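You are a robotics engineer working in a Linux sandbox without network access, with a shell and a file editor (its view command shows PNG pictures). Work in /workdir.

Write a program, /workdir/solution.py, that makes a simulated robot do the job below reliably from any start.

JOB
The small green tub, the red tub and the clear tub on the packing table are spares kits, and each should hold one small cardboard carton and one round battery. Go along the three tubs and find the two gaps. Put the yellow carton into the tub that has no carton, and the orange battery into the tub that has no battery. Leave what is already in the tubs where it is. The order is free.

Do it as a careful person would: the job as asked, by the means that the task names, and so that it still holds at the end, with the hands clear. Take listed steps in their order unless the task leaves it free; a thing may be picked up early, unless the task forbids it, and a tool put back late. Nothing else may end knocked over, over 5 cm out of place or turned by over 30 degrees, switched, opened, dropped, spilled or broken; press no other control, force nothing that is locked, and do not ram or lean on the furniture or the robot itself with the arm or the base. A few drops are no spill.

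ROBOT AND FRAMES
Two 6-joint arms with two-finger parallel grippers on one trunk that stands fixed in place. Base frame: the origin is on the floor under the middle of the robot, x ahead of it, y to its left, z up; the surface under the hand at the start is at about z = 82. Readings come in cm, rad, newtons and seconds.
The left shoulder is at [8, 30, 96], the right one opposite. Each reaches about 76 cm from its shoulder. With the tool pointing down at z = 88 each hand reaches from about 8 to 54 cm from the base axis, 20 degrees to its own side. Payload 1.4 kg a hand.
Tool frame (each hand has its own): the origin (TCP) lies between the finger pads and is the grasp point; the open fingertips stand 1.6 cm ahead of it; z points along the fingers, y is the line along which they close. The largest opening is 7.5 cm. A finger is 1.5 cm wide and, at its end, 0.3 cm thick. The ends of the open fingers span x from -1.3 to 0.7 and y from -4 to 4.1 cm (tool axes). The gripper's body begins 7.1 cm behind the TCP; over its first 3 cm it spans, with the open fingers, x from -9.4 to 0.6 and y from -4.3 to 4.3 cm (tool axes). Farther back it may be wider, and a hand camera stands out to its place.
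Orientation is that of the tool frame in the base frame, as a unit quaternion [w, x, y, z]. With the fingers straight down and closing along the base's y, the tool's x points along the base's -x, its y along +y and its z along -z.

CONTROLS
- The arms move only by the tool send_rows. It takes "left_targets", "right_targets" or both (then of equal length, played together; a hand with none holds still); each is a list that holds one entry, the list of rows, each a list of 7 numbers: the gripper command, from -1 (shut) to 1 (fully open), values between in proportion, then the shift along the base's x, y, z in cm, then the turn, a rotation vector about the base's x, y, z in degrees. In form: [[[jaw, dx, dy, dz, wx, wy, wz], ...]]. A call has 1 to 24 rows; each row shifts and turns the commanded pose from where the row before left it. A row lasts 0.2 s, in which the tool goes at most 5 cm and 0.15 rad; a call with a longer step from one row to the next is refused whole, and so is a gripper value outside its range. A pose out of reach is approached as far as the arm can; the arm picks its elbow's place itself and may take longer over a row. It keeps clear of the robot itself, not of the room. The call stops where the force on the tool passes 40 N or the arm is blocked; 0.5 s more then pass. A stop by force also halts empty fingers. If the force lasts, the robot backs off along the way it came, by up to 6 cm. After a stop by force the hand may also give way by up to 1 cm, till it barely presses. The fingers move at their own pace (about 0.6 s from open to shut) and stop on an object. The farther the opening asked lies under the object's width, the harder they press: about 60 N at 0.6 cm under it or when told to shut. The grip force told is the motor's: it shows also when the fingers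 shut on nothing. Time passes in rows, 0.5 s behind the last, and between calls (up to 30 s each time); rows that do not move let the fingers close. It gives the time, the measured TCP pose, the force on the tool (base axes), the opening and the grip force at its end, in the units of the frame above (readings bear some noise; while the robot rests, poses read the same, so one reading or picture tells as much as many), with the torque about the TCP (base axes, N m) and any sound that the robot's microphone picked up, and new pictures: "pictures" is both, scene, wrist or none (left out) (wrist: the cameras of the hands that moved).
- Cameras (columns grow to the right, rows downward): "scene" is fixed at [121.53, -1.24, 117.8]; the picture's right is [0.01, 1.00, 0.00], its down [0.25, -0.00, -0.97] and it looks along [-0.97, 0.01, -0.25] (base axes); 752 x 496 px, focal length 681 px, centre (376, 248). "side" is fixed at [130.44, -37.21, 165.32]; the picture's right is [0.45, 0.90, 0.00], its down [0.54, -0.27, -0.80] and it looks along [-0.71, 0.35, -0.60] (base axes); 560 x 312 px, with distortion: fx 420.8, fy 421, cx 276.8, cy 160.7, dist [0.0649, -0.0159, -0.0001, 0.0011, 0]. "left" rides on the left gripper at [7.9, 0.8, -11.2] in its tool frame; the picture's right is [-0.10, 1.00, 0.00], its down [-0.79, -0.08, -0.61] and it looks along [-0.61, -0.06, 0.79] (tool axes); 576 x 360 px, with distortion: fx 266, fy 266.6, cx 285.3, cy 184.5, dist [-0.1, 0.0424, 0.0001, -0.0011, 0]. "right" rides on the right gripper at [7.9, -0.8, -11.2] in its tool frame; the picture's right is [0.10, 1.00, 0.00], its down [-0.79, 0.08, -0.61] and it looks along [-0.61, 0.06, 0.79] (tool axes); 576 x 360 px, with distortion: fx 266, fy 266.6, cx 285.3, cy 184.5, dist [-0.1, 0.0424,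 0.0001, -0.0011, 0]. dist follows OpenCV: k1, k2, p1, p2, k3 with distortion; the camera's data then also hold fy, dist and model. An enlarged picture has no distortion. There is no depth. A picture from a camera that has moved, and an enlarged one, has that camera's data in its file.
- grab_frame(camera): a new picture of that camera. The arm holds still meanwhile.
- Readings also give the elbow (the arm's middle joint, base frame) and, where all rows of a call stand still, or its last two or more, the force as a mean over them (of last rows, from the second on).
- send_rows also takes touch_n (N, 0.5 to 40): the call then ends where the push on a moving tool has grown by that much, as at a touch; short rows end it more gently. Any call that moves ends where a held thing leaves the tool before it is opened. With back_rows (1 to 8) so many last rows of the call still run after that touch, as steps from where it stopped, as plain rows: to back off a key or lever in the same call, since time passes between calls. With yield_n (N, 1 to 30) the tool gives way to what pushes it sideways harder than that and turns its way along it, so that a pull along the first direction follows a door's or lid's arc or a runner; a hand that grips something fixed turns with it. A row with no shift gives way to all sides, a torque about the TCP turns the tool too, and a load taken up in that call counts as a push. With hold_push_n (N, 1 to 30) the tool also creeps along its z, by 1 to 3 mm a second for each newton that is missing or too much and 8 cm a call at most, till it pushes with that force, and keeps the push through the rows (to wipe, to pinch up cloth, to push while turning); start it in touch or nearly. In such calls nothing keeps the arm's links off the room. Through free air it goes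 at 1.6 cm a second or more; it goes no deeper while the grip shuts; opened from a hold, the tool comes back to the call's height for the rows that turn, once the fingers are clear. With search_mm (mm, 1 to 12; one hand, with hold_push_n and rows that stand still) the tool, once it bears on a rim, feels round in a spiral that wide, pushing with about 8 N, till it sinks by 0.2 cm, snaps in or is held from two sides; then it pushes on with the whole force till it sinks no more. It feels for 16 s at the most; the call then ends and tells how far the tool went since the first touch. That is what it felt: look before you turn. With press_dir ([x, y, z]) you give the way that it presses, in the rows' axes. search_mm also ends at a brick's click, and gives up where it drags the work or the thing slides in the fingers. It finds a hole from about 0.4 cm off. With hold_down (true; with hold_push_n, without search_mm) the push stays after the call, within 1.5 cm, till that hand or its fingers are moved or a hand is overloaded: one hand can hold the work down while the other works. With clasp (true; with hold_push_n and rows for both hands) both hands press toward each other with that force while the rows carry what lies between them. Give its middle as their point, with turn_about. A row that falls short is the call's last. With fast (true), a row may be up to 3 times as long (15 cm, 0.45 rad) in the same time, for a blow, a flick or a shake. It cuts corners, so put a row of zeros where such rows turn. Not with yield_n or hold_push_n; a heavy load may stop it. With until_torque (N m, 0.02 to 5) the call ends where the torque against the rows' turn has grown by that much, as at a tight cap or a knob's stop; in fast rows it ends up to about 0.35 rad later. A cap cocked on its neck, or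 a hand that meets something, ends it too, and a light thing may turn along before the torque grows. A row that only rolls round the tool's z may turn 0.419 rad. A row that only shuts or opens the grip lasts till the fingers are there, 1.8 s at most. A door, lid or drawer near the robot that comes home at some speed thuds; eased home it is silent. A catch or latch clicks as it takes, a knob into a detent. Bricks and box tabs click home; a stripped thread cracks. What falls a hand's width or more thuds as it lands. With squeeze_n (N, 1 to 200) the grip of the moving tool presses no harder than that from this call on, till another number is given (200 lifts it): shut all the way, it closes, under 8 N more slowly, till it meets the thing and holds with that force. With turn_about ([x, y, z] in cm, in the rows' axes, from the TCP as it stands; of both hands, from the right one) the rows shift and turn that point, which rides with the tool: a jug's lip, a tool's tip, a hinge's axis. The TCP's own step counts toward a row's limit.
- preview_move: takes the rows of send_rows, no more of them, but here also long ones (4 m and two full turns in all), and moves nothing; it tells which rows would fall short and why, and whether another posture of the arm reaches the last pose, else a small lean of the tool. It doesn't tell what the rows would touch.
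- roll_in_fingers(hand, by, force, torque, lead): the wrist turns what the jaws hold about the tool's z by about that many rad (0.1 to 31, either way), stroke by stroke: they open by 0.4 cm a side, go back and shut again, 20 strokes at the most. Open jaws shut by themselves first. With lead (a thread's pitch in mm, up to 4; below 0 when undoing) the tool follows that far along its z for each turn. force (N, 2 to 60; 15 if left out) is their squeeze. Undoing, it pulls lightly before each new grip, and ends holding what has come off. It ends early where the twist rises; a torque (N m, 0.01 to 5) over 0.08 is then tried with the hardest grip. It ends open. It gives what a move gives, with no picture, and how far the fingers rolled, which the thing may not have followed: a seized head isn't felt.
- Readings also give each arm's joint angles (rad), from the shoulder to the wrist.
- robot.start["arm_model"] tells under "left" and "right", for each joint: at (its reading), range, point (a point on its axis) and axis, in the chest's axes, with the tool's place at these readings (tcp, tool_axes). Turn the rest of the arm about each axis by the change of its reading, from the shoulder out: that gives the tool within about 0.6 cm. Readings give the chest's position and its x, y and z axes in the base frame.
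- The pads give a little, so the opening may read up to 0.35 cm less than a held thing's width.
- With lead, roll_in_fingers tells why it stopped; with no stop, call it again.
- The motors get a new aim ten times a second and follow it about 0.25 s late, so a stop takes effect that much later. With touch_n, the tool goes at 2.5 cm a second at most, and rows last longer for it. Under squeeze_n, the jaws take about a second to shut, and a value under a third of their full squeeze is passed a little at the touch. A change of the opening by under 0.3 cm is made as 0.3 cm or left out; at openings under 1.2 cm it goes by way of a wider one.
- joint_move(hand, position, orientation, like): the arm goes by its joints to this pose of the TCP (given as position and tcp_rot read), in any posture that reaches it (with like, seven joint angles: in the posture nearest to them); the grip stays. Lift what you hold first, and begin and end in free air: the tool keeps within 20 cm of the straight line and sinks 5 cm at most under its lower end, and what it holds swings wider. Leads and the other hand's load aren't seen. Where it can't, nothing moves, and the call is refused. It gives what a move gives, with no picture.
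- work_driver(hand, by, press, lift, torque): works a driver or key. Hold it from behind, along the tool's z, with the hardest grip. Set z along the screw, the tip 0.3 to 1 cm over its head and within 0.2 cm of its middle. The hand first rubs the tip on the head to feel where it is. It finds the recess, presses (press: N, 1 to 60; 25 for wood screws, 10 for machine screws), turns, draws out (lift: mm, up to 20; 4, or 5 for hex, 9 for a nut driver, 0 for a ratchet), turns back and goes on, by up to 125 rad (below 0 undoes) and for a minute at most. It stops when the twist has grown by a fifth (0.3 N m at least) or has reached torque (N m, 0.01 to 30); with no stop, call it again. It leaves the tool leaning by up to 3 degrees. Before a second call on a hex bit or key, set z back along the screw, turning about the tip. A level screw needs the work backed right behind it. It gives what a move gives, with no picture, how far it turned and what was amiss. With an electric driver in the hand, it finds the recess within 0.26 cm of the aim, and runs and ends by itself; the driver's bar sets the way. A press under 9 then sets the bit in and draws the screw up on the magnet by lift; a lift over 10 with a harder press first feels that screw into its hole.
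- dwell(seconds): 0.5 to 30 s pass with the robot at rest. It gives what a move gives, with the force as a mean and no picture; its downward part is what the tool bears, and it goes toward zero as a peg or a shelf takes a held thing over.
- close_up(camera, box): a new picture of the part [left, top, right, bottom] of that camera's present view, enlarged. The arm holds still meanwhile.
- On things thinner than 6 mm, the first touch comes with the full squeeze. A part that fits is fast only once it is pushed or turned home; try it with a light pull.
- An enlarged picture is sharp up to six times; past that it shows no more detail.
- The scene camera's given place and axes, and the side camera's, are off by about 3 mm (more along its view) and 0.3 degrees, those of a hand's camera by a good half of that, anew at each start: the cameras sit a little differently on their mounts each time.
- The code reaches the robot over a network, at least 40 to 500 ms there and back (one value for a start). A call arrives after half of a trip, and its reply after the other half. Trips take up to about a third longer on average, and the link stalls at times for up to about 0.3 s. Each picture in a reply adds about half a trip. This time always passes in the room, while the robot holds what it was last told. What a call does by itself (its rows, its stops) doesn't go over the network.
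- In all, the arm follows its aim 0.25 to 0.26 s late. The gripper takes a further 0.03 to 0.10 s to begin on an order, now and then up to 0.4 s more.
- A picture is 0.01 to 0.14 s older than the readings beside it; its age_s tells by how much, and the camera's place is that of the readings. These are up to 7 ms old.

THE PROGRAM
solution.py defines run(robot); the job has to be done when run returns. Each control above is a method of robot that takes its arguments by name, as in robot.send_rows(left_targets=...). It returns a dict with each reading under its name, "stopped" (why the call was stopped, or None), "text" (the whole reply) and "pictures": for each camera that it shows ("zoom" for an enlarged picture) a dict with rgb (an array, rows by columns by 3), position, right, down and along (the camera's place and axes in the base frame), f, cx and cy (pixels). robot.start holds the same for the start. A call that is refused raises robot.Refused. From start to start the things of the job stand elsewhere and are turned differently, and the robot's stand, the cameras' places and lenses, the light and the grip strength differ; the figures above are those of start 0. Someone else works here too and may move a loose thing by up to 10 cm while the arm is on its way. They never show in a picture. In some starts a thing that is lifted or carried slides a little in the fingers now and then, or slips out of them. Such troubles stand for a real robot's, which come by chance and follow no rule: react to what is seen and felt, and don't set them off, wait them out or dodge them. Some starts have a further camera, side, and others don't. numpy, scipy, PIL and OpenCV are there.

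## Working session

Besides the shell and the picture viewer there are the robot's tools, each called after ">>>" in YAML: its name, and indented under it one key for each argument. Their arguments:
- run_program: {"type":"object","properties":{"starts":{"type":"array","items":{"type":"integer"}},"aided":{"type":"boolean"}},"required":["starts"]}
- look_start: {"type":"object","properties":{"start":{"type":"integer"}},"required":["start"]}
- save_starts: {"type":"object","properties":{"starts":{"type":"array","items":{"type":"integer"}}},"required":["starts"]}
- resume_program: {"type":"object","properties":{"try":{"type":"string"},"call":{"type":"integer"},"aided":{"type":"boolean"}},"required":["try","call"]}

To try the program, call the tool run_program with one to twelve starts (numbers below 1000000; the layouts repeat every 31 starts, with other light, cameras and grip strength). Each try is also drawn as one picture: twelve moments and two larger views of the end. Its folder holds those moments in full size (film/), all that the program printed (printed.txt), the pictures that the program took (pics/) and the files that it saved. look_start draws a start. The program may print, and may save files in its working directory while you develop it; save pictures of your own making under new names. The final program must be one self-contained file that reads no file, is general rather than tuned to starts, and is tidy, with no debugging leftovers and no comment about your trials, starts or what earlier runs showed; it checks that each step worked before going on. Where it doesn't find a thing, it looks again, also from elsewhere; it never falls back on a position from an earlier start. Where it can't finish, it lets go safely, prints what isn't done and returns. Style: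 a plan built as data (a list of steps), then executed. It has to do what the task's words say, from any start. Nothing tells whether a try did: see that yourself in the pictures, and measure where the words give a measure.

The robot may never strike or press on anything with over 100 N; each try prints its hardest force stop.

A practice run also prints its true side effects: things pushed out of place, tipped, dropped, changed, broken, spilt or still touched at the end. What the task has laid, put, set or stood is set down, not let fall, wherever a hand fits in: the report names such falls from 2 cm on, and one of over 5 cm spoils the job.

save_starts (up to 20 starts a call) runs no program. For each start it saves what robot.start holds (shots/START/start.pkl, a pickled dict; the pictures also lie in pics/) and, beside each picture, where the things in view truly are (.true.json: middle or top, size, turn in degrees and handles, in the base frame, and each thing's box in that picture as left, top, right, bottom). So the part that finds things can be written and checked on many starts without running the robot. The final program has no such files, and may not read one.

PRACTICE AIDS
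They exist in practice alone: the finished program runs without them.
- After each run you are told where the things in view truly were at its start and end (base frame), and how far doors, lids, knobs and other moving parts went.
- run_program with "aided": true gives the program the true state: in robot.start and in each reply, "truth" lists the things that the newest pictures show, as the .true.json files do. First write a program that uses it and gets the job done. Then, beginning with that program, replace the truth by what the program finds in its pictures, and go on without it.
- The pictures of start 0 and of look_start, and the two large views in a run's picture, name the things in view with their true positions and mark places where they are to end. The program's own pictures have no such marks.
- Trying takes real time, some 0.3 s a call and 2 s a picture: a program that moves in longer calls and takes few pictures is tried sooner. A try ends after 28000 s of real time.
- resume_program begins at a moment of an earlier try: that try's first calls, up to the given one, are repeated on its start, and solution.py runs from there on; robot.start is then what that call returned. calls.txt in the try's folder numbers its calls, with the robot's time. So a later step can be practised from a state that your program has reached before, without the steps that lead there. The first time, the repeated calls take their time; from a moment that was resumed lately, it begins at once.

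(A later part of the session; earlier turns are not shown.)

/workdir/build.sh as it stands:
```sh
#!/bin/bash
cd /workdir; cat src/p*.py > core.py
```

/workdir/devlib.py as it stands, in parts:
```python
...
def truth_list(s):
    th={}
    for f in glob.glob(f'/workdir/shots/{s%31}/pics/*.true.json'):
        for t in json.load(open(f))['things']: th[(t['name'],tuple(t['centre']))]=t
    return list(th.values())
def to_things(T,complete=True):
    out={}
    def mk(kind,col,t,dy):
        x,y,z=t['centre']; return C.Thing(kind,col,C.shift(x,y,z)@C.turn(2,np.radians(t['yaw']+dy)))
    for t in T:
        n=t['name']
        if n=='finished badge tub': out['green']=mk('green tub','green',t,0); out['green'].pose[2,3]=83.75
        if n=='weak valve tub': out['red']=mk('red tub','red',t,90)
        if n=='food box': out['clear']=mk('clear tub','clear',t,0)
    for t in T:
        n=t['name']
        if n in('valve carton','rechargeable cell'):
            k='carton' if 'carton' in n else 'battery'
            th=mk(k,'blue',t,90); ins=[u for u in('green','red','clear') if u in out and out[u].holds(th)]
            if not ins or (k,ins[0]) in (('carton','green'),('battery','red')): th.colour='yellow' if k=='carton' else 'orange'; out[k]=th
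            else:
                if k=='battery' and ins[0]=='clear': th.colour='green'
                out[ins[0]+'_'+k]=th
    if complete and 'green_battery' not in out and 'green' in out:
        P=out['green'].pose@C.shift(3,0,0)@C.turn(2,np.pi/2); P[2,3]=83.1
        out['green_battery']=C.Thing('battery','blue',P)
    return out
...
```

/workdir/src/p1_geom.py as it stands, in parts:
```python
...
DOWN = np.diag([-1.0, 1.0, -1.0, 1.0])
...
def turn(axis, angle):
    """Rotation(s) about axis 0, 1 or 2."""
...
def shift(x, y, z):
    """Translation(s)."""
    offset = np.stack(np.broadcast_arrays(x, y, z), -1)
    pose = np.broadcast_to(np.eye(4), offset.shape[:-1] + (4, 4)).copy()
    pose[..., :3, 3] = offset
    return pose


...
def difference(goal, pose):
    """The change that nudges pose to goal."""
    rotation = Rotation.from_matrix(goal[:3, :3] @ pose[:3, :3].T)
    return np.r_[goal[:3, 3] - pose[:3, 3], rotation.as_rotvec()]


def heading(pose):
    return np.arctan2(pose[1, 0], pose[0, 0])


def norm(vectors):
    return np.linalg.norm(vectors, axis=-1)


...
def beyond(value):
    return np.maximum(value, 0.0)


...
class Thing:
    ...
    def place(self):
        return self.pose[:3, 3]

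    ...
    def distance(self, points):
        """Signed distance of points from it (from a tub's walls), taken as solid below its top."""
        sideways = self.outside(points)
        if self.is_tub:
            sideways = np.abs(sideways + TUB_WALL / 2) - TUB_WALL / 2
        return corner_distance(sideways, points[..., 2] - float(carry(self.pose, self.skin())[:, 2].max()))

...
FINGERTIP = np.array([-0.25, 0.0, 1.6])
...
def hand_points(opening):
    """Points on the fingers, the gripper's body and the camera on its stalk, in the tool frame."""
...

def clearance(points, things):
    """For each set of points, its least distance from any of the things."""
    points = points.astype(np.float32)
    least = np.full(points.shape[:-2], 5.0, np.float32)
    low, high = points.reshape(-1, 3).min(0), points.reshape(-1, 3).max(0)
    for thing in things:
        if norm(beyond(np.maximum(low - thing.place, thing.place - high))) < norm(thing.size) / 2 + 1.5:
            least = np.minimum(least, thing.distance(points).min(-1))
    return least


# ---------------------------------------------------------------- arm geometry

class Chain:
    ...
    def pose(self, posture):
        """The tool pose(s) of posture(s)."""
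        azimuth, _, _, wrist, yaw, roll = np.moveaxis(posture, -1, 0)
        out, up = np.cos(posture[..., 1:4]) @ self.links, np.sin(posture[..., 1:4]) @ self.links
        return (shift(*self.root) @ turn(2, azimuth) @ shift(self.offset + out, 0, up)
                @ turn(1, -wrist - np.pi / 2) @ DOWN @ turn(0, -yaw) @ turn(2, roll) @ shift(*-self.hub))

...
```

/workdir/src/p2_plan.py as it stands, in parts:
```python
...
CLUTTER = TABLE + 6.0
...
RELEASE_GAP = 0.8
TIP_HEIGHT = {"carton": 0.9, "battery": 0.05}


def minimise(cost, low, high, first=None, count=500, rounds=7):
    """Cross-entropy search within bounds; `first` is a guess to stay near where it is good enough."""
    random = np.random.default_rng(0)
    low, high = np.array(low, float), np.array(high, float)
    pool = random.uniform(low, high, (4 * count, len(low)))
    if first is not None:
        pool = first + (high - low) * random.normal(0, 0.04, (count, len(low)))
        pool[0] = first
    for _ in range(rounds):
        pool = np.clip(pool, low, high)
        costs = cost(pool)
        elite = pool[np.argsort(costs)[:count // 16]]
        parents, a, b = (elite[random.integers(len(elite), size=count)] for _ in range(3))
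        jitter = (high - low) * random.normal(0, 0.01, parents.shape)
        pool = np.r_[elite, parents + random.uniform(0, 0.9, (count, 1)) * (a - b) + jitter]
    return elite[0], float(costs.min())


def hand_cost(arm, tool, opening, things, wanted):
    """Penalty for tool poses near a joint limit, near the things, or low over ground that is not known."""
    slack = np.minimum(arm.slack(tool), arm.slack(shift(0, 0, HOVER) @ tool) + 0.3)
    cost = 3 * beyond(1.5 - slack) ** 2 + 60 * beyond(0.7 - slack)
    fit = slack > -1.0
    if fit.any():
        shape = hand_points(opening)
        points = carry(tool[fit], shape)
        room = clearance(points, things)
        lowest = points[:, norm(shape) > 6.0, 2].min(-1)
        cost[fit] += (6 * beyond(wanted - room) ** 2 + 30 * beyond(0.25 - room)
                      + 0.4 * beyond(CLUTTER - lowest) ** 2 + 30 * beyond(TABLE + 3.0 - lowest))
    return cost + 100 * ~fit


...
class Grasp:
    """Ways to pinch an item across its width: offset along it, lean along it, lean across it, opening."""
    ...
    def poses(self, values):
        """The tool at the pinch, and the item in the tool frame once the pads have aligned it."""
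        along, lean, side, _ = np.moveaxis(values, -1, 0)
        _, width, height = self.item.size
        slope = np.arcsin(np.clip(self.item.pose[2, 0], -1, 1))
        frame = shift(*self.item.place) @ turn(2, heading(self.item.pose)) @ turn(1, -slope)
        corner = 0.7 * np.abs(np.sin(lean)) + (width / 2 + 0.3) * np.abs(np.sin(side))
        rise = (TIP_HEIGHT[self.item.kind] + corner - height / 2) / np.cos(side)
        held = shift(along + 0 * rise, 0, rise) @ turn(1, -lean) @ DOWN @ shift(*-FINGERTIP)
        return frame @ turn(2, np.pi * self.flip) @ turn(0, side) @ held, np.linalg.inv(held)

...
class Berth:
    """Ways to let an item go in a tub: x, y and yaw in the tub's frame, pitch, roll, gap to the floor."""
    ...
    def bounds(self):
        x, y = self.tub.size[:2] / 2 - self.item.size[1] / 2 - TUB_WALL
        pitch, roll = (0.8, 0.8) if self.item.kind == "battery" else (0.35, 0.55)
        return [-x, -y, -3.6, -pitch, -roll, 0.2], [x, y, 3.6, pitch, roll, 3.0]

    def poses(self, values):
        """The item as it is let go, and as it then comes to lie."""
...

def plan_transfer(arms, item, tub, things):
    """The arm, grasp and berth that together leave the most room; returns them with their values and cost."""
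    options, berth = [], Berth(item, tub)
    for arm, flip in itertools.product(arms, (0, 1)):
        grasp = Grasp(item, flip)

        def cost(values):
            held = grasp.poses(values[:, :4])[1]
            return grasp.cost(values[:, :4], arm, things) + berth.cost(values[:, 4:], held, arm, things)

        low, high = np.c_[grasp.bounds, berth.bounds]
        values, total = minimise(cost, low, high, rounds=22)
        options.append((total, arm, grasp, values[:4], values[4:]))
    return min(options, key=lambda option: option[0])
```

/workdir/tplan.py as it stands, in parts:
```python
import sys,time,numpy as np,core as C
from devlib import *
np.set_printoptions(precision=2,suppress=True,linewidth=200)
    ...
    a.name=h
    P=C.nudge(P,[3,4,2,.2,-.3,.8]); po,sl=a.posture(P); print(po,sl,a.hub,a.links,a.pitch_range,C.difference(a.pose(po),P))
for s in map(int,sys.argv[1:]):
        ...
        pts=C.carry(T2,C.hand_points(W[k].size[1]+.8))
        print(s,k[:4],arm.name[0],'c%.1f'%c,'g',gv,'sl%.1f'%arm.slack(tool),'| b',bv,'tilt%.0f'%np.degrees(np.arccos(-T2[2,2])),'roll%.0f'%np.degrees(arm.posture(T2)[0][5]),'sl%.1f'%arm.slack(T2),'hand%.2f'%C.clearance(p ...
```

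```bash
cd /workdir; python - <<'E'
s=open('src/p1_geom.py').read()
a=s.index("def clearance");b=s.index("# ---------------------------------------------------------------- arm geometry")
s=s[:a]+'''def clearance(points, things, margins=0.0):
    """For each set of points, its least distance from any of the things, less each point's margin."""
    points = points.astype(np.float32)
    least = np.full(points.shape[:-2], 5.0)
    low, high = points.reshape(-1, 3).min(0), points.reshape(-1, 3).max(0)
    for thing in things:
        if norm(beyond(np.maximum(low - thing.place, thing.place - high))) < norm(thing.size) / 2 + 4:
            least = np.minimum(least, (thing.distance(points) - np.float32(margins)).min(-1))
    return least


'''+s[b:]
open('src/p1_geom.py','w').write(s)
s=open('src/p2_plan.py').read()
s=s.replace('"carton": 0.9, "battery": 0.05','"carton": 0.65, "battery": 0.05')
a=s.index("        room = clearance(points, things)\n");b=s.index("    return cost + 100")
s=s[:a]+'''        room = clearance(points, things, 0.1 * beyond(norm(shape) - 5))
        lowest = points[:, norm(shape) > 7.0, 2].min(-1)
        cost[fit] += (6 * beyond(wanted - room) ** 2 + 30 * beyond(0.25 - room)
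                      + 0.5 * beyond(CLUTTER + 1.5 - lowest) ** 2 + 6 * beyond(CLUTTER - lowest))
'''+s[b:]
s=s.replace('''        held = shift(along + 0 * rise, 0, rise) @ turn(1, -lean) @ DOWN @ shift(*-FINGERTIP)
        return frame @ turn(2, np.pi * self.flip) @ turn(0, side) @ held, np.linalg.inv(held)''','''        pinch = shift(along + 0 * rise, 0, rise) @ turn(1, -lean) @ DOWN @ shift(*-FINGERTIP)
        flip = turn(2, np.pi * self.flip)
        return frame @ flip @ turn(0, side) @ pinch, np.linalg.inv(flip @ pinch)''')
s=s.replace('''        slope = np.arcsin(np.clip(self.item.pose[2, 0], -1, 1))
        frame = shift(*self.item.place) @ turn(2, heading(self.item.pose)) @ turn(1, -slope)
''','').replace("return frame @ flip","return self.item.pose @ flip")
s=s.replace('''        pitch, roll = (0.8, 0.8) if self.item.kind == "battery" else (0.35, 0.55)
        return [-x, -y, -3.6, -pitch, -roll, 0.2], [x, y, 3.6, pitch, roll, 3.0]''','''        roll = 0.8 if self.item.kind == "battery" else 0.55
        return [-x, -y, -3.6, -0.8, -roll, 0.1], [x, y, 3.6, 0.8, roll, 3.0]''')
a=s.index("def plan_transfer")
s=s[:a]+'''def best_of(problems):
    """Search each (cost, bounds, label) briefly, the most promising ones further; returns cost, values, label."""
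    results = [(None, None, problem) for problem in problems]
    for keep, rounds in ((6, 6), (3, 12), (1, 20)):
        results = [(*minimise(problem[0], *problem[1], values, rounds=rounds), problem) for values, _, problem in results]
        results = sorted(results, key=lambda result: result[1])[:keep]
    values, cost, problem = results[0]
    return cost, values, problem[2]


def sectors(bounds, column):
    """The bounds, split into four overlapping ranges of the yaw in that column."""
    for yaw in np.pi / 2 * np.arange(-2, 2):
        part = np.array(bounds, float)
        part[:, column] = yaw - 1.0, yaw + 1.0
        yield part


def plan_transfer(arms, item, tub, things):
    """The arm, grasp and berth that together leave the most room: cost, arm, grasp, and the values of both."""
    berth, problems = Berth(item, tub), []
    for arm, flip in itertools.product(arms, (0, 1)):
        def cost(values, arm=arm, grasp=Grasp(item, flip)):
            held = grasp.poses(values[:, :4])[1]
            return grasp.cost(values[:, :4], arm, things) + berth.cost(values[:, 4:], held, arm, things)

        problems += [(cost, part, (arm, flip)) for part in sectors(np.c_[Grasp(item, flip).bounds, berth.bounds], 6)]
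    total, values, (arm, flip) = best_of(problems)
    return total, arm, Grasp(item, flip), values[:4], values[4:]


'''
s=s.replace("[-x, -y, -3.6, -0.8, -roll, 0.1], [x, y, 3.6, 0.8, roll, 3.0]","[-x, -y, -4.2, -0.8, -roll, 0.1], [x, y, 4.2, 0.8, roll, 3.0]")
s=s.replace("count=500, rounds=7","count=400, rounds=7")
open('src/p2_plan.py','w').write(s)
s=open('tplan.py').read()
s=s.replace("print(po,sl,a.hub,a.links,a.pitch_range,C.difference(a.pose(po),P))","pass").replace("C.norm(C.hand_points(2))>6","C.norm(C.hand_points(2))>7")
open('tplan.py','w').write(s)
E
./build.sh; (python tplan.py $(seq 0 15) > v/p0.txt &  python tplan.py $(seq 16 30) > v/p1.txt; wait); cat v/p0.txt v/p1.txt | grep batt | sed 's/  */ /g'
```

```text
0 batt l c2.3 g [-0.31 0.23 0.01 3.42] sl7.6 | b [-3.69 -1.53 1.95 -0.3 0.24 0.14] tilt33 roll53 sl2.3 hand0.74 obj1.27 fall0.8 low88.0 t15.1
1 batt l c6.0 g [-1.3 0.53 -0.01 3.08] sl10.4 | b [-4.61 -0.9 -1.57 -0.37 -0.68 0.55] tilt36 roll92 sl2.0 hand0.55 obj1.33 fall1.4 low88.0 t13.6
2 batt l c3.0 g [-0.3 0.24 -0.03 3.16] sl5.8 | b [-3.72 -1.6 -1.19 0.31 -0.27 0.37] tilt35 roll48 sl2.3 hand0.80 obj1.22 fall1.1 low88.0 t14.2
3 batt l c7.2 g [-1.26 0.51 -0.03 3.11] sl12.4 | b [-3.38 -1.16 -1.74 -0.36 -0.68 0.59] tilt36 roll98 sl1.9 hand0.42 obj1.00 fall1.4 low88.0 t13.1
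4 batt l c4.4 g [-0.53 0.38 0.01 3.47] sl3.3 | b [-3.65 -1.52 -1.11 0.21 -0.28 0.89] tilt37 roll41 sl2.2 hand0.75 obj1.17 fall1.4 low88.0 t15.2
5 batt l c3.0 g [-0.36 0.22 -0.02 3.57] sl5.1 | b [-3.5 -1.55 1.95 -0.35 0.25 0.3 ] tilt35 roll48 sl2.3 hand0.69 obj1.37 fall1.1 low88.0 t15.5
6 batt l c18.2 g [-0.86 0.45 0.08 3.05] sl4.5 | b [ 3.12 -3.09 -0.01 0.15 0.31 1.05] tilt38 roll-13 sl2.1 hand0.01 obj0.97 fall1.4 low87.9 t14.2
7 batt l c3.1 g [-0.38 0.31 0.02 3.48] sl7.0 | b [-3.73 -1.5 2. -0.25 0.25 0.44] tilt35 roll46 sl2.3 hand0.72 obj1.14 fall1.0 low88.0 t14.7
8 batt l c6.9 g [-1.3 0.52 -0.04 3.05] sl6.3 | b [-3.21 -1.17 -1.72 -0.37 -0.68 0.52] tilt36 roll96 sl2.1 hand0.43 obj0.96 fall1.4 low88.0 t15.2
9 batt l c6.5 g [ 1.3 0.11 -0.1 3.01] sl2.9 | b [ 3.15 3.4 -3.15 -0.49 -0.21 0.33] tilt36 roll-14 sl3.0 hand0.25 obj1.01 fall1.4 low88.8 t13.1
10 batt l c6.5 g [-1.3 0.52 0.03 3.59] sl13.1 | b [-4.25 -1.39 1.34 -0.37 0.68 0.54] tilt36 roll-103 sl2.1 hand0.42 obj1.25 fall1.4 low88.0 t11.7
11 batt l c7.4 g [ 1.3 0.15 -0.13 3.32] sl3.0 | b [ 3.12 3.42 -3.14 -0.49 -0.22 0.37] tilt39 roll-19 sl2.5 hand0.25 obj1.02 fall1.5 low88.3 t15.1
12 batt l c9.7 g [ 1.3 0.24 -0.22 3.35] sl2.5 | b [ 2.53 -3.12 0.14 0.41 0.02 0.56] tilt37 roll-22 sl2.5 hand0.25 obj0.75 fall1.5 low88.8 t13.4
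13 batt l c8.0 g [ 1.3 0.16 -0.11 2.41] sl4.9 | b [ 3.03 3.4 -3.15 -0.5 -0.2 0.37] tilt39 roll-18 sl2.6 hand0.24 obj1.04 fall1.5 low88.2 t13.9
14 batt l c13.3 g [-1.2 0.43 0.03 2.88] sl7.9 | b [-3.95 -1.29 1.96 -0.09 0.36 1.16] tilt36 roll47 sl2.2 hand0.65 obj1.07 fall1.4 low88.0 t13.8
15 batt l c6.8 g [-1.3 0.44 0.1 3.2 ] sl7.9 | b [-4.5 -1.17 -1.67 -0.29 -0.66 0.72] tilt36 roll95 sl2.0 hand0.52 obj1.11 fall1.4 low88.0 t13.0
16 batt l c11.1 g [-1.25 0.52 -0.01 3.22] sl4.3 | b [-2.8 -1.42 1.52 0.36 0.72 0.78] tilt38 roll88 sl1.8 hand0.41 obj0.75 fall1.6 low87.9 t15.3
17 batt l c7.1 g [-1.3 0.51 -0.05 3.05] sl7.8 | b [-3.25 -1.24 1.43 0.35 0.68 0.56] tilt36 roll95 sl2.1 hand0.39 obj0.94 fall1.4 low88.0 t12.4
18 batt l c2.5 g [ 1.3 0.19 -0.01 3.11] sl6.2 | b [-2.72 -2.57 -0.33 0.39 -0.06 0.1 ] tilt33 roll6 sl2.4 hand0.61 obj0.88 fall1.0 low89.0 t15.0
19 batt l c6.4 g [-1.3 0.48 0.01 3.01] sl8.4 | b [-4.56 -1.06 -1.61 -0.33 -0.67 0.68] tilt36 roll93 sl2.0 hand0.54 obj1.20 fall1.4 low88.0 t12.5
20 batt l c4.3 g [-0.33 0.26 -0.02 3.17] sl1.3 | b [-3.48 -1.72 -1.14 0.33 -0.3 0.65] tilt37 roll40 sl2.2 hand0.73 obj1.19 fall1.4 low88.0 t13.2
21 batt l c7.8 g [-0.94 0.48 0.01 3.18] sl7.4 | b [-4.24 0.08 -1.88 0.33 -0.66 0.64] tilt36 roll-98 sl1.9 hand0.40 obj1.10 fall1.4 low87.9 t14.2
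22 batt l c28.2 g [ 1.3 0.32 -0.28 3.17] sl2.0 | b [ 3.61 -3.23 -0.2 0.49 0.01 0.86] tilt46 roll-7 sl1.7 hand0.25 obj0.53 fall1.9 low87.2 t14.4
23 batt l c16.6 g [ 1.24 0.06 -0.08 2.59] sl2.5 | b [ 3.63 -3.17 -0.11 0.7 0.01 0.51] tilt43 roll-8 sl1.9 hand0.29 obj0.70 fall2.0 low87.9 t13.0
24 batt l c6.5 g [-1.27 0.5 0. 2.84] sl12.7 | b [-3.49 -1.08 -1.78 -0.36 -0.65 0.47] tilt35 roll103 sl2.3 hand0.43 obj1.08 fall1.3 low88.0 t12.4
25 batt l c12.2 g [1.26 0.23 0.12 2.61] sl3.2 | b [ 3.28 3.44 -3.07 -0.43 -0.28 0.71] tilt41 roll-27 sl1.8 hand0.25 obj0.87 fall1.7 low88.0 t14.5
26 batt l c9.4 g [ 1.3 0.06 -0.06 2.5 ] sl5.1 | b [ 3.41 -3.14 0.12 0.65 0.01 0.13] tilt40 roll-25 sl2.4 hand0.25 obj0.86 fall1.5 low88.1 t12.9
27 batt l c3.7 g [-1.25 0.42 0.01 3.11] sl11.2 | b [-4.5 -1.34 1.45 -0.41 0.51 0.18] tilt27 roll-110 sl1.3 hand0.74 obj1.20 fall1.1 low88.0 t15.0
28 batt l c7.7 g [ 1.27 0.14 -0.01 3.47] sl5.5 | b [ 3.24 -3.32 0.06 0.53 -0.13 0.22] tilt39 roll-20 sl2.4 hand0.22 obj0.93 fall1.4 low88.1 t14.1
29 batt l c2.4 g [-0.21 0.24 -0.03 3.11] sl8.6 | b [-3.83 -1.47 -1.24 0.34 -0.23 0.18] tilt35 roll55 sl2.3 hand0.81 obj1.22 fall0.9 low88.0 t13.9
30 batt l c23.0 g [-0.77 0.55 -0.11 3.1 ] sl2.0 | b [ 3.26 3.22 -3. -0.11 -0.36 2.01] tilt43 roll-32 sl2.0 hand0.25 obj0.76 fall2.3 low88.0 t12.9
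```

```bash
cd /workdir; cat v/p0.txt v/p1.txt | grep cart | awk '{print $1,$3,$4,$(NF-7),$(NF-6),$(NF-4),$(NF-3),$(NF-2),$(NF-1)}' | paste - - ; sed 's/^from devlib import \*/from devlib import *\nC.CLUTTER=85.5/' tplan.py | sed "s/(('carton','green'),('battery','red'))/(('battery','red'),)/" > tp2.py;  (python tp2.py 1 3 6 9 12 16 > v/p0.txt &  python tp2.py 21 22 23 25 28 30 > v/p1.txt; wait); cat v/p0.txt v/p1.txt | sed 's/  */ /g'; python - <<'E'
import devlib as D
print([(s,*D.to_things(D.truth_list(s))['red'].place[:2].round().astype(int).tolist()) for s in range(31)])
E
```

```text
0 r c2.2 tilt32 roll25 hand0.84 obj0.88 fall0.3 low88.9	1 l c2.4 tilt34 roll48 hand0.88 obj0.88 fall0.5 low88.3
2 r c0.9 tilt22 roll42 hand1.57 obj0.89 fall0.3 low89.4	3 r c3.5 tilt37 roll19 hand0.81 obj0.80 fall0.8 low88.2
4 r c0.8 tilt21 roll39 hand0.87 obj0.89 fall0.1 low89.8	5 r c1.4 tilt20 roll-61 hand1.11 obj0.90 fall0.4 low89.2
6 r c16.7 tilt47 roll46 hand0.38 obj0.56 fall1.4 low87.3	7 r c1.4 tilt26 roll75 hand0.89 obj0.89 fall0.5 low88.6
8 r c1.5 tilt31 roll14 hand0.85 obj0.88 fall0.2 low89.1	9 r c3.8 tilt36 roll-41 hand0.88 obj0.88 fall0.5 low88.3
10 r c2.4 tilt28 roll-70 hand0.81 obj0.88 fall0.6 low88.4	11 r c2.7 tilt35 roll29 hand0.85 obj0.84 fall0.6 low88.3
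12 r c3.1 tilt31 roll-88 hand0.89 obj0.85 fall0.7 low88.1	13 r c3.0 tilt36 roll20 hand0.82 obj0.85 fall0.6 low88.3
14 r c0.8 tilt20 roll19 hand1.73 obj0.90 fall0.1 low89.8	15 r c3.3 tilt34 roll-57 hand0.87 obj0.84 fall0.8 low88.0
16 r c0.9 tilt23 roll-87 hand0.95 obj0.90 fall0.3 low89.2	17 r c1.6 tilt31 roll19 hand0.93 obj0.87 fall0.3 low89.0
18 r c2.1 tilt28 roll61 hand0.95 obj0.90 fall0.5 low88.7	19 r c2.0 tilt30 roll-61 hand0.85 obj0.89 fall0.6 low88.2
20 r c0.8 tilt22 roll-87 hand0.90 obj0.89 fall0.3 low89.4	21 r c3.1 tilt34 roll50 hand0.82 obj0.89 fall0.6 low88.1
22 r c4.5 tilt39 roll39 hand0.76 obj0.84 fall1.0 low88.0	23 r c1.9 tilt33 roll36 hand0.92 obj0.88 fall0.4 low88.6
24 r c5.1 tilt40 roll26 hand0.76 obj0.81 fall1.0 low88.0	25 r c1.8 tilt32 roll22 hand0.91 obj0.88 fall0.3 low88.7
26 r c3.5 tilt34 roll16 hand1.03 obj0.88 fall0.4 low88.9	27 r c1.0 tilt25 roll19 hand0.91 obj0.89 fall0.2 low89.5
28 r c2.4 tilt21 roll67 hand1.29 obj0.89 fall0.3 low90.0	29 r c1.6 tilt32 roll25 hand0.95 obj0.85 fall0.4 low88.9
30 r c12.2 tilt45 roll38 hand0.57 obj0.76 fall1.4 low87.6	
1 batt l c1.7 g [-0.1 0.19 -0.04 3.05] sl7.4 | b [-3.92 -1.51 -1.29 0.41 -0.46 0.1 ] tilt43 roll55 sl2.2 hand0.68 obj1.24 fall1.0 low86.7 t12.2
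3 batt l c2.1 g [0.8 0.09 0.03 3.41] sl3.6 | b [-4.38 -1.51 -1.62 0.46 -0.62 0.11] tilt47 roll63 sl2.1 hand0.68 obj1.47 fall1.1 low86.4 t10.8
6 batt l c5.8 g [-0.03 0.48 0.06 3.07] sl4.2 | b [-3.98 -1.54 -1.18 0.2 -0.63 0.93] tilt53 roll57 sl1.7 hand0.47 obj1.00 fall1.4 low85.5 t10.7
9 batt l c1.6 g [ 0.15 0.23 -0.02 3.39] sl6.7 | b [-4.03 -1.49 1.83 -0.39 0.46 0.1 ] tilt44 roll56 sl2.2 hand0.67 obj1.18 fall1.0 low86.6 t9.7
12 batt l c2.2 g [ 0.09 0.34 -0.05 3.6 ] sl3.1 | b [-4.01 -1.43 -1.27 0.28 -0.49 0.42] tilt45 roll53 sl2.1 hand0.65 obj1.14 fall1.1 low86.5 t9.6
16 batt l c3.3 g [0.17 0.42 0.05 3.43] sl2.7 | b [-4.05 -1.45 1.9 -0.23 0.55 0.72] tilt48 roll50 sl1.9 hand0.67 obj1.06 fall1.3 low86.2 t10.6
21 batt l c1.8 g [-0.05 0.33 0.05 3.07] sl4.8 | b [-3.96 -1.54 1.91 -0.32 0.42 0.22] tilt44 roll54 sl2.2 hand0.72 obj1.08 fall1.0 low86.3 t12.5
22 batt l c13.1 g [ 1.29 0.41 -0.25 2.68] sl2.4 | b [ 3.36 -3.26 -0.1 0.45 -0.09 0.33] tilt50 roll-10 sl1.9 hand0.15 obj0.87 fall1.4 low85.5 t10.8
23 batt l c7.0 g [ 1.3 0.14 -0.07 3.17] sl5.6 | b [ 3.27 3.4 -3.15 -0.69 -0.21 0.11] tilt49 roll-15 sl2.2 hand0.25 obj1.01 fall1.5 low85.9 t10.0
25 batt l c3.0 g [0.31 0.27 0.06 3.07] sl5.0 | b [-4.07 -1.48 1.76 -0.37 0.58 0.42] tilt49 roll52 sl1.9 hand0.67 obj1.35 fall1.3 low86.0 t11.3
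28 batt l c2.0 g [0.32 0.2 0.05 3.59] sl7.3 | b [-4.02 -1.47 -1.4 0.41 -0.52 0.1 ] tilt46 roll56 sl2.0 hand0.65 obj1.43 fall1.0 low86.3 t10.0
30 batt l c11.1 g [ 1.26 0.49 -0.31 3.43] sl2.3 | b [ 3.1 3.42 -3.19 -0.34 -0.19 0.81] tilt49 roll-17 sl2.2 hand0.25 obj0.90 fall1.6 low85.9 t9.7
[(0, 61, 15), (1, 66, 15), (2, 61, 10), (3, 66, 10), (4, 61, 5), (5, 61, 10), (6, 71, 15), (7, 61, 10), (8, 66, 10), (9, 66, 15), (10, 66, 15), (11, 66, 10), (12, 66, 10), (13, 66, 10), (14, 61, 5), (15, 66, 15), (16, 66, 5), (17, 66, 10), (18, 61, 15), (19, 66, 15), (20, 61, 5), (21, 66, 15), (22, 71, 5), (23, 71, 10), (24, 66, 15), (25, 66, 5), (26, 66, 5), (27, 61, 10), (28, 66, 10), (29, 61, 15), (30, 71, 10)]
```

```bash
cd /workdir; ls; wc -l src/*; cat build.sh; cat src/p1_geom.py
```

```text
__pycache__
aided.py
build.sh
camerr.py
core.py
crops.py
cstat.py
devlib.py
ends.py
g.py
lag.py
m2.py
mont.py
pics
runs
shots
showlog.py
solution.py
src
start0
summ.py
t1.py
t2.py
t3.py
t4.py
t4_old.py
t5.py
t6.py
t7.py
tp2.py
tplan.py
v
vlib.py
  255 src/p1_geom.py
  140 src/p2_plan.py
  127 src/p3a_view.py
  185 src/p3b_find.py
  198 src/p3c_scene.py
   85 src/p4_arm.py
  990 total
#!/bin/bash
cd /workdir; cat src/p*.py > core.py
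"""Complete three spares kits: the yellow carton and the orange battery each go into the tub that lacks one.

All lengths are in cm, angles in rad, poses are 4 x 4 matrices in the base frame.
"""
import functools
import itertools
from dataclasses import dataclass, field

import cv2
import numpy as np
from scipy.linalg import block_diag
from scipy.optimize import least_squares
from scipy.spatial import ConvexHull
from scipy.spatial.transform import Rotation

TABLE = 82.0
TUB_FLOOR = 0.4
TUB_WALL = 0.35
FULL_OPENING = 7.5
SIZES = {
    "carton": (7.5, 2.8, 2.8),
    "battery": (5.0, 1.4, 1.4),
    "green tub": (13.0, 10.0, 3.5),
    "red tub": (14.0, 11.0, 4.0),
    "clear tub": (16.2, 9.0, 6.1),
}
DOWN = np.diag([-1.0, 1.0, -1.0, 1.0])


class Trouble(Exception):
    """A step did not work; the message says what was seen or felt."""


# ---------------------------------------------------------------- poses

def turn(axis, angle):
    """Rotation(s) about axis 0, 1 or 2."""
    angle = np.asarray(angle, float)
    pose = np.broadcast_to(np.eye(4), angle.shape + (4, 4)).copy()
    i, j = (axis + 1) % 3, (axis + 2) % 3
    pose[..., i, i] = pose[..., j, j] = np.cos(angle)
    pose[..., j, i], pose[..., i, j] = np.sin(angle), -np.sin(angle)
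    return pose


def shift(x, y, z):
    """Translation(s)."""
    offset = np.stack(np.broadcast_arrays(x, y, z), -1)
    pose = np.broadcast_to(np.eye(4), offset.shape[:-1] + (4, 4)).copy()
    pose[..., :3, 3] = offset
    return pose


def carry(pose, points):
    """Points given in the frame of the pose(s), seen from outside."""
    return points @ np.swapaxes(pose[..., :3, :3], -1, -2) + pose[..., None, :3, 3]


def nudge(pose, change):
    """Shift by change[:3] and turn about the pose's own origin by change[3:], both in base axes."""
    change = np.asarray(change, float)
    moved = shift(*np.moveaxis(pose[..., :3, 3] + change[..., :3], -1, 0))
    moved[..., :3, :3] = Rotation.from_rotvec(change[..., 3:]).as_matrix() @ pose[..., :3, :3]
    return moved


def difference(goal, pose):
    """The change that nudges pose to goal."""
    rotation = Rotation.from_matrix(goal[:3, :3] @ pose[:3, :3].T)
    return np.r_[goal[:3, 3] - pose[:3, 3], rotation.as_rotvec()]


def heading(pose):
    return np.arctan2(pose[1, 0], pose[0, 0])


def norm(vectors):
    return np.linalg.norm(vectors, axis=-1)


def dot(a, b):
    return np.sum(a * b, -1)


def beyond(value):
    return np.maximum(value, 0.0)


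def grid(*axes):
    return np.array(list(itertools.product(*axes)), float)


# ---------------------------------------------------------------- things and their shapes

@dataclass(eq=False)
class Thing:
    """A carton, battery or tub. Its pose is at its middle, with x along its length."""
    kind: str
    colour: str
    pose: np.ndarray

    @property
    def size(self):
        return np.array(SIZES[self.kind])

    @property
    def is_tub(self):
        return self.kind.endswith("tub")

    @property
    def place(self):
        return self.pose[:3, 3]

    @property
    def state(self):
        return np.r_[self.place[:2], heading(self.pose)]

    @state.setter
    def state(self, values):
        self.pose = shift(*values[:2], self.place[2]) @ turn(2, values[2])

    @property
    def name(self):
        return self.kind if self.is_tub else f"{self.colour} {self.kind}"

    def skin(self, rings=2):
        """Points on its surface, in its own frame; with two rings, the corners of its convex hull."""
        length, width, height = self.size
        if self.kind == "battery":
            around = np.arange(12) * np.pi / 6
            section = np.c_[np.cos(around), np.sin(around)] * width / 2
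        else:
            section = grid(np.linspace(-width / 2, width / 2, max(2, rings // 2)), [-height / 2, height / 2])
        return np.array([(x, *yz) for x in np.linspace(-length / 2, length / 2, rings) for yz in section])

    def outside(self, points):
        """Signed distance of points from its footprint."""
        flat = points[..., :2] - self.place[:2].astype(points.dtype)
        c, s = float(np.cos(heading(self.pose))), float(np.sin(heading(self.pose)))
        along = np.abs(flat[..., 0] * c + flat[..., 1] * s) - float(self.size[0]) / 2
        across = np.abs(flat[..., 1] * c - flat[..., 0] * s) - float(self.size[1]) / 2
        return corner_distance(along, across)

    def distance(self, points):
        """Signed distance of points from it (from a tub's walls), taken as solid below its top."""
        sideways = self.outside(points)
        if self.is_tub:
            sideways = np.abs(sideways + TUB_WALL / 2) - TUB_WALL / 2
        return corner_distance(sideways, points[..., 2] - float(carry(self.pose, self.skin())[:, 2].max()))

    def holds(self, item):
        return self.outside(item.place) < -0.3 and item.place[2] < TABLE + self.size[2] + 1.0


def corner_distance(a, b):
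    return np.hypot(beyond(a), beyond(b)) + np.minimum(np.maximum(a, b), 0)


def lying(kind, x, y, yaw, floor=TABLE):
    """Pose of a thing that lies flat."""
    return shift(x, y, floor + SIZES[kind][2] / 2) @ turn(2, yaw)


# A finger is a wedge: at these depths along the tool's z it reaches back to this x and is this thick.
FINGER_Z, FINGER_BACK, FINGER_THICK = np.array([
    (-5.5, -9.4, 2.5), (-4.0, -6.2, 1.8), (-2.5, -4.3, 1.3), (0.0, -2.0, 0.65), (1.6, -0.9, 0.3)]).T
FINGER_FRONT = 0.45
FINGERTIP = np.array([-0.25, 0.0, 1.6])


def finger_points(opening, depths, across):
    """Points on the edges of both fingers, in the tool frame: one array for each finger."""
    points = []
    for z in depths:
        back, thick = np.interp(z, FINGER_Z, FINGER_BACK), np.interp(z, FINGER_Z, FINGER_THICK)
        points += [(x, opening / 2 + y, z) for x in np.linspace(back, FINGER_FRONT, across) for y in (0, thick)]
    return np.array(points), np.array(points) * (1, -1, 1)


def hand_points(opening):
    """Points on the fingers, the gripper's body and the camera on its stalk, in the tool frame."""
    tips = finger_points(opening, (1.6, 1.0, 0.4, -0.2, -0.9), 2)
    roots = finger_points(opening, (-1.6, -2.4, -3.2, -4.2, -5.4), 3)
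    edges = [grid(np.linspace(-9.5, 0.8, 9), (-4.4, 4.4), (-5.7, -8.0)),
             grid((-9.5, 0.8), np.linspace(-3.3, 3.3, 7), (-5.7,))]
    camera = [grid((8.8,), (-1.9, 0, 1.9), (-10.3,)), grid((10.4,), (-1.9, 0, 1.9), (-12.1,)),
              grid((2.5, 5.0, 7.0), (0,), (-11.4,))]
    return np.concatenate([*tips, *roots, *edges, *camera])


def clearance(points, things, margins=0.0):
    """For each set of points, its least distance from any of the things, less each point's margin."""
    points = points.astype(np.float32)
    least = np.full(points.shape[:-2], 5.0)
    low, high = points.reshape(-1, 3).min(0), points.reshape(-1, 3).max(0)
    for thing in things:
        if norm(beyond(np.maximum(low - thing.place, thing.place - high))) < norm(thing.size) / 2 + 4:
            least = np.minimum(least, (thing.distance(points) - np.float32(margins)).min(-1))
    return least


# ---------------------------------------------------------------- arm geometry

class Chain:
    """Closed-form kinematics of one arm.

    A posture is: azimuth, elevations of upper arm, forearm and wrist link, wrist yaw, tool roll.
    """

    def __init__(self, model, chest):
        base, shoulder, _, elbow, wrist, yaw, roll = np.array(model["point"]) + chest
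        axes = np.array(model["tool_axes"])
        hub = roll + dot(yaw - roll, axes[2]) * axes[2]
        self.root = np.r_[base[:2], shoulder[2]]
        self.offset = norm(shoulder - self.root)
        self.links = norm(np.array([elbow - shoulder, wrist - elbow, hub - wrist]))
        self.hub = axes @ (hub - model["tcp"] - chest)
        fore, link = np.diff([elbow, wrist, hub], axis=0)
        bend = np.arctan2(fore[2], fore[0]) - np.arctan2(link[2], link[0])
        self.pitch_range = np.array(model["range"][4]) + bend - model["at"][4]
        self.roll_limit = model["range"][6][1]

    def posture(self, pose):
        """The posture(s) for tool pose(s), and by how many cm the arm falls short of full stretch."""
        upper, fore, link = self.links
        hub = carry(pose, self.hub[None])[..., 0, :] - self.root
        azimuth = np.arctan2(hub[..., 1], hub[..., 0])
        local = (turn(2, -azimuth) @ pose)[..., :3, :3]
        wrist = np.arctan2(local[..., 2, 2], local[..., 0, 2])
        yaw = np.arcsin(np.clip(local[..., 1, 2], -1, 1))
        unrolled = np.stack([np.sin(wrist), 0 * wrist, -np.cos(wrist)], -1)
        roll = np.arctan2(-dot(unrolled, local[..., 1]), dot(unrolled, local[..., 0]))
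        out = norm(hub[..., :2]) - self.offset - link * np.cos(wrist)
        up = hub[..., 2] - link * np.sin(wrist)
        span, slope = np.hypot(out, up), np.arctan2(up, out)
        first = np.arccos(np.clip((span ** 2 + upper ** 2 - fore ** 2) / (2 * span * upper), -1, 1))
        second = np.arccos(np.clip((span ** 2 + fore ** 2 - upper ** 2) / (2 * span * fore), -1, 1))
        return np.stack([azimuth, slope + first, slope - second, wrist, yaw, roll], -1), upper + fore - span

    def pose(self, posture):
        """The tool pose(s) of posture(s)."""
        azimuth, _, _, wrist, yaw, roll = np.moveaxis(posture, -1, 0)
        out, up = np.cos(posture[..., 1:4]) @ self.links, np.sin(posture[..., 1:4]) @ self.links
        return (shift(*self.root) @ turn(2, azimuth) @ shift(self.offset + out, 0, up)
                @ turn(1, -wrist - np.pi / 2) @ DOWN @ turn(0, -yaw) @ turn(2, roll) @ shift(*-self.hub))

    def slack(self, pose):
        """Room left to the nearest joint limit or to full stretch; 1 is a cm of stretch or 0.1 rad."""
        posture, stretch = self.posture(pose)
        pitch = posture[..., 2] - posture[..., 3]
        angles = [pitch - self.pitch_range[0], self.pitch_range[1] - pitch, 1.4 - np.abs(posture[..., 4]),
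                  self.roll_limit - np.abs(posture[..., 5])]
        return np.minimum(stretch, 10 * np.min(angles, 0))
```

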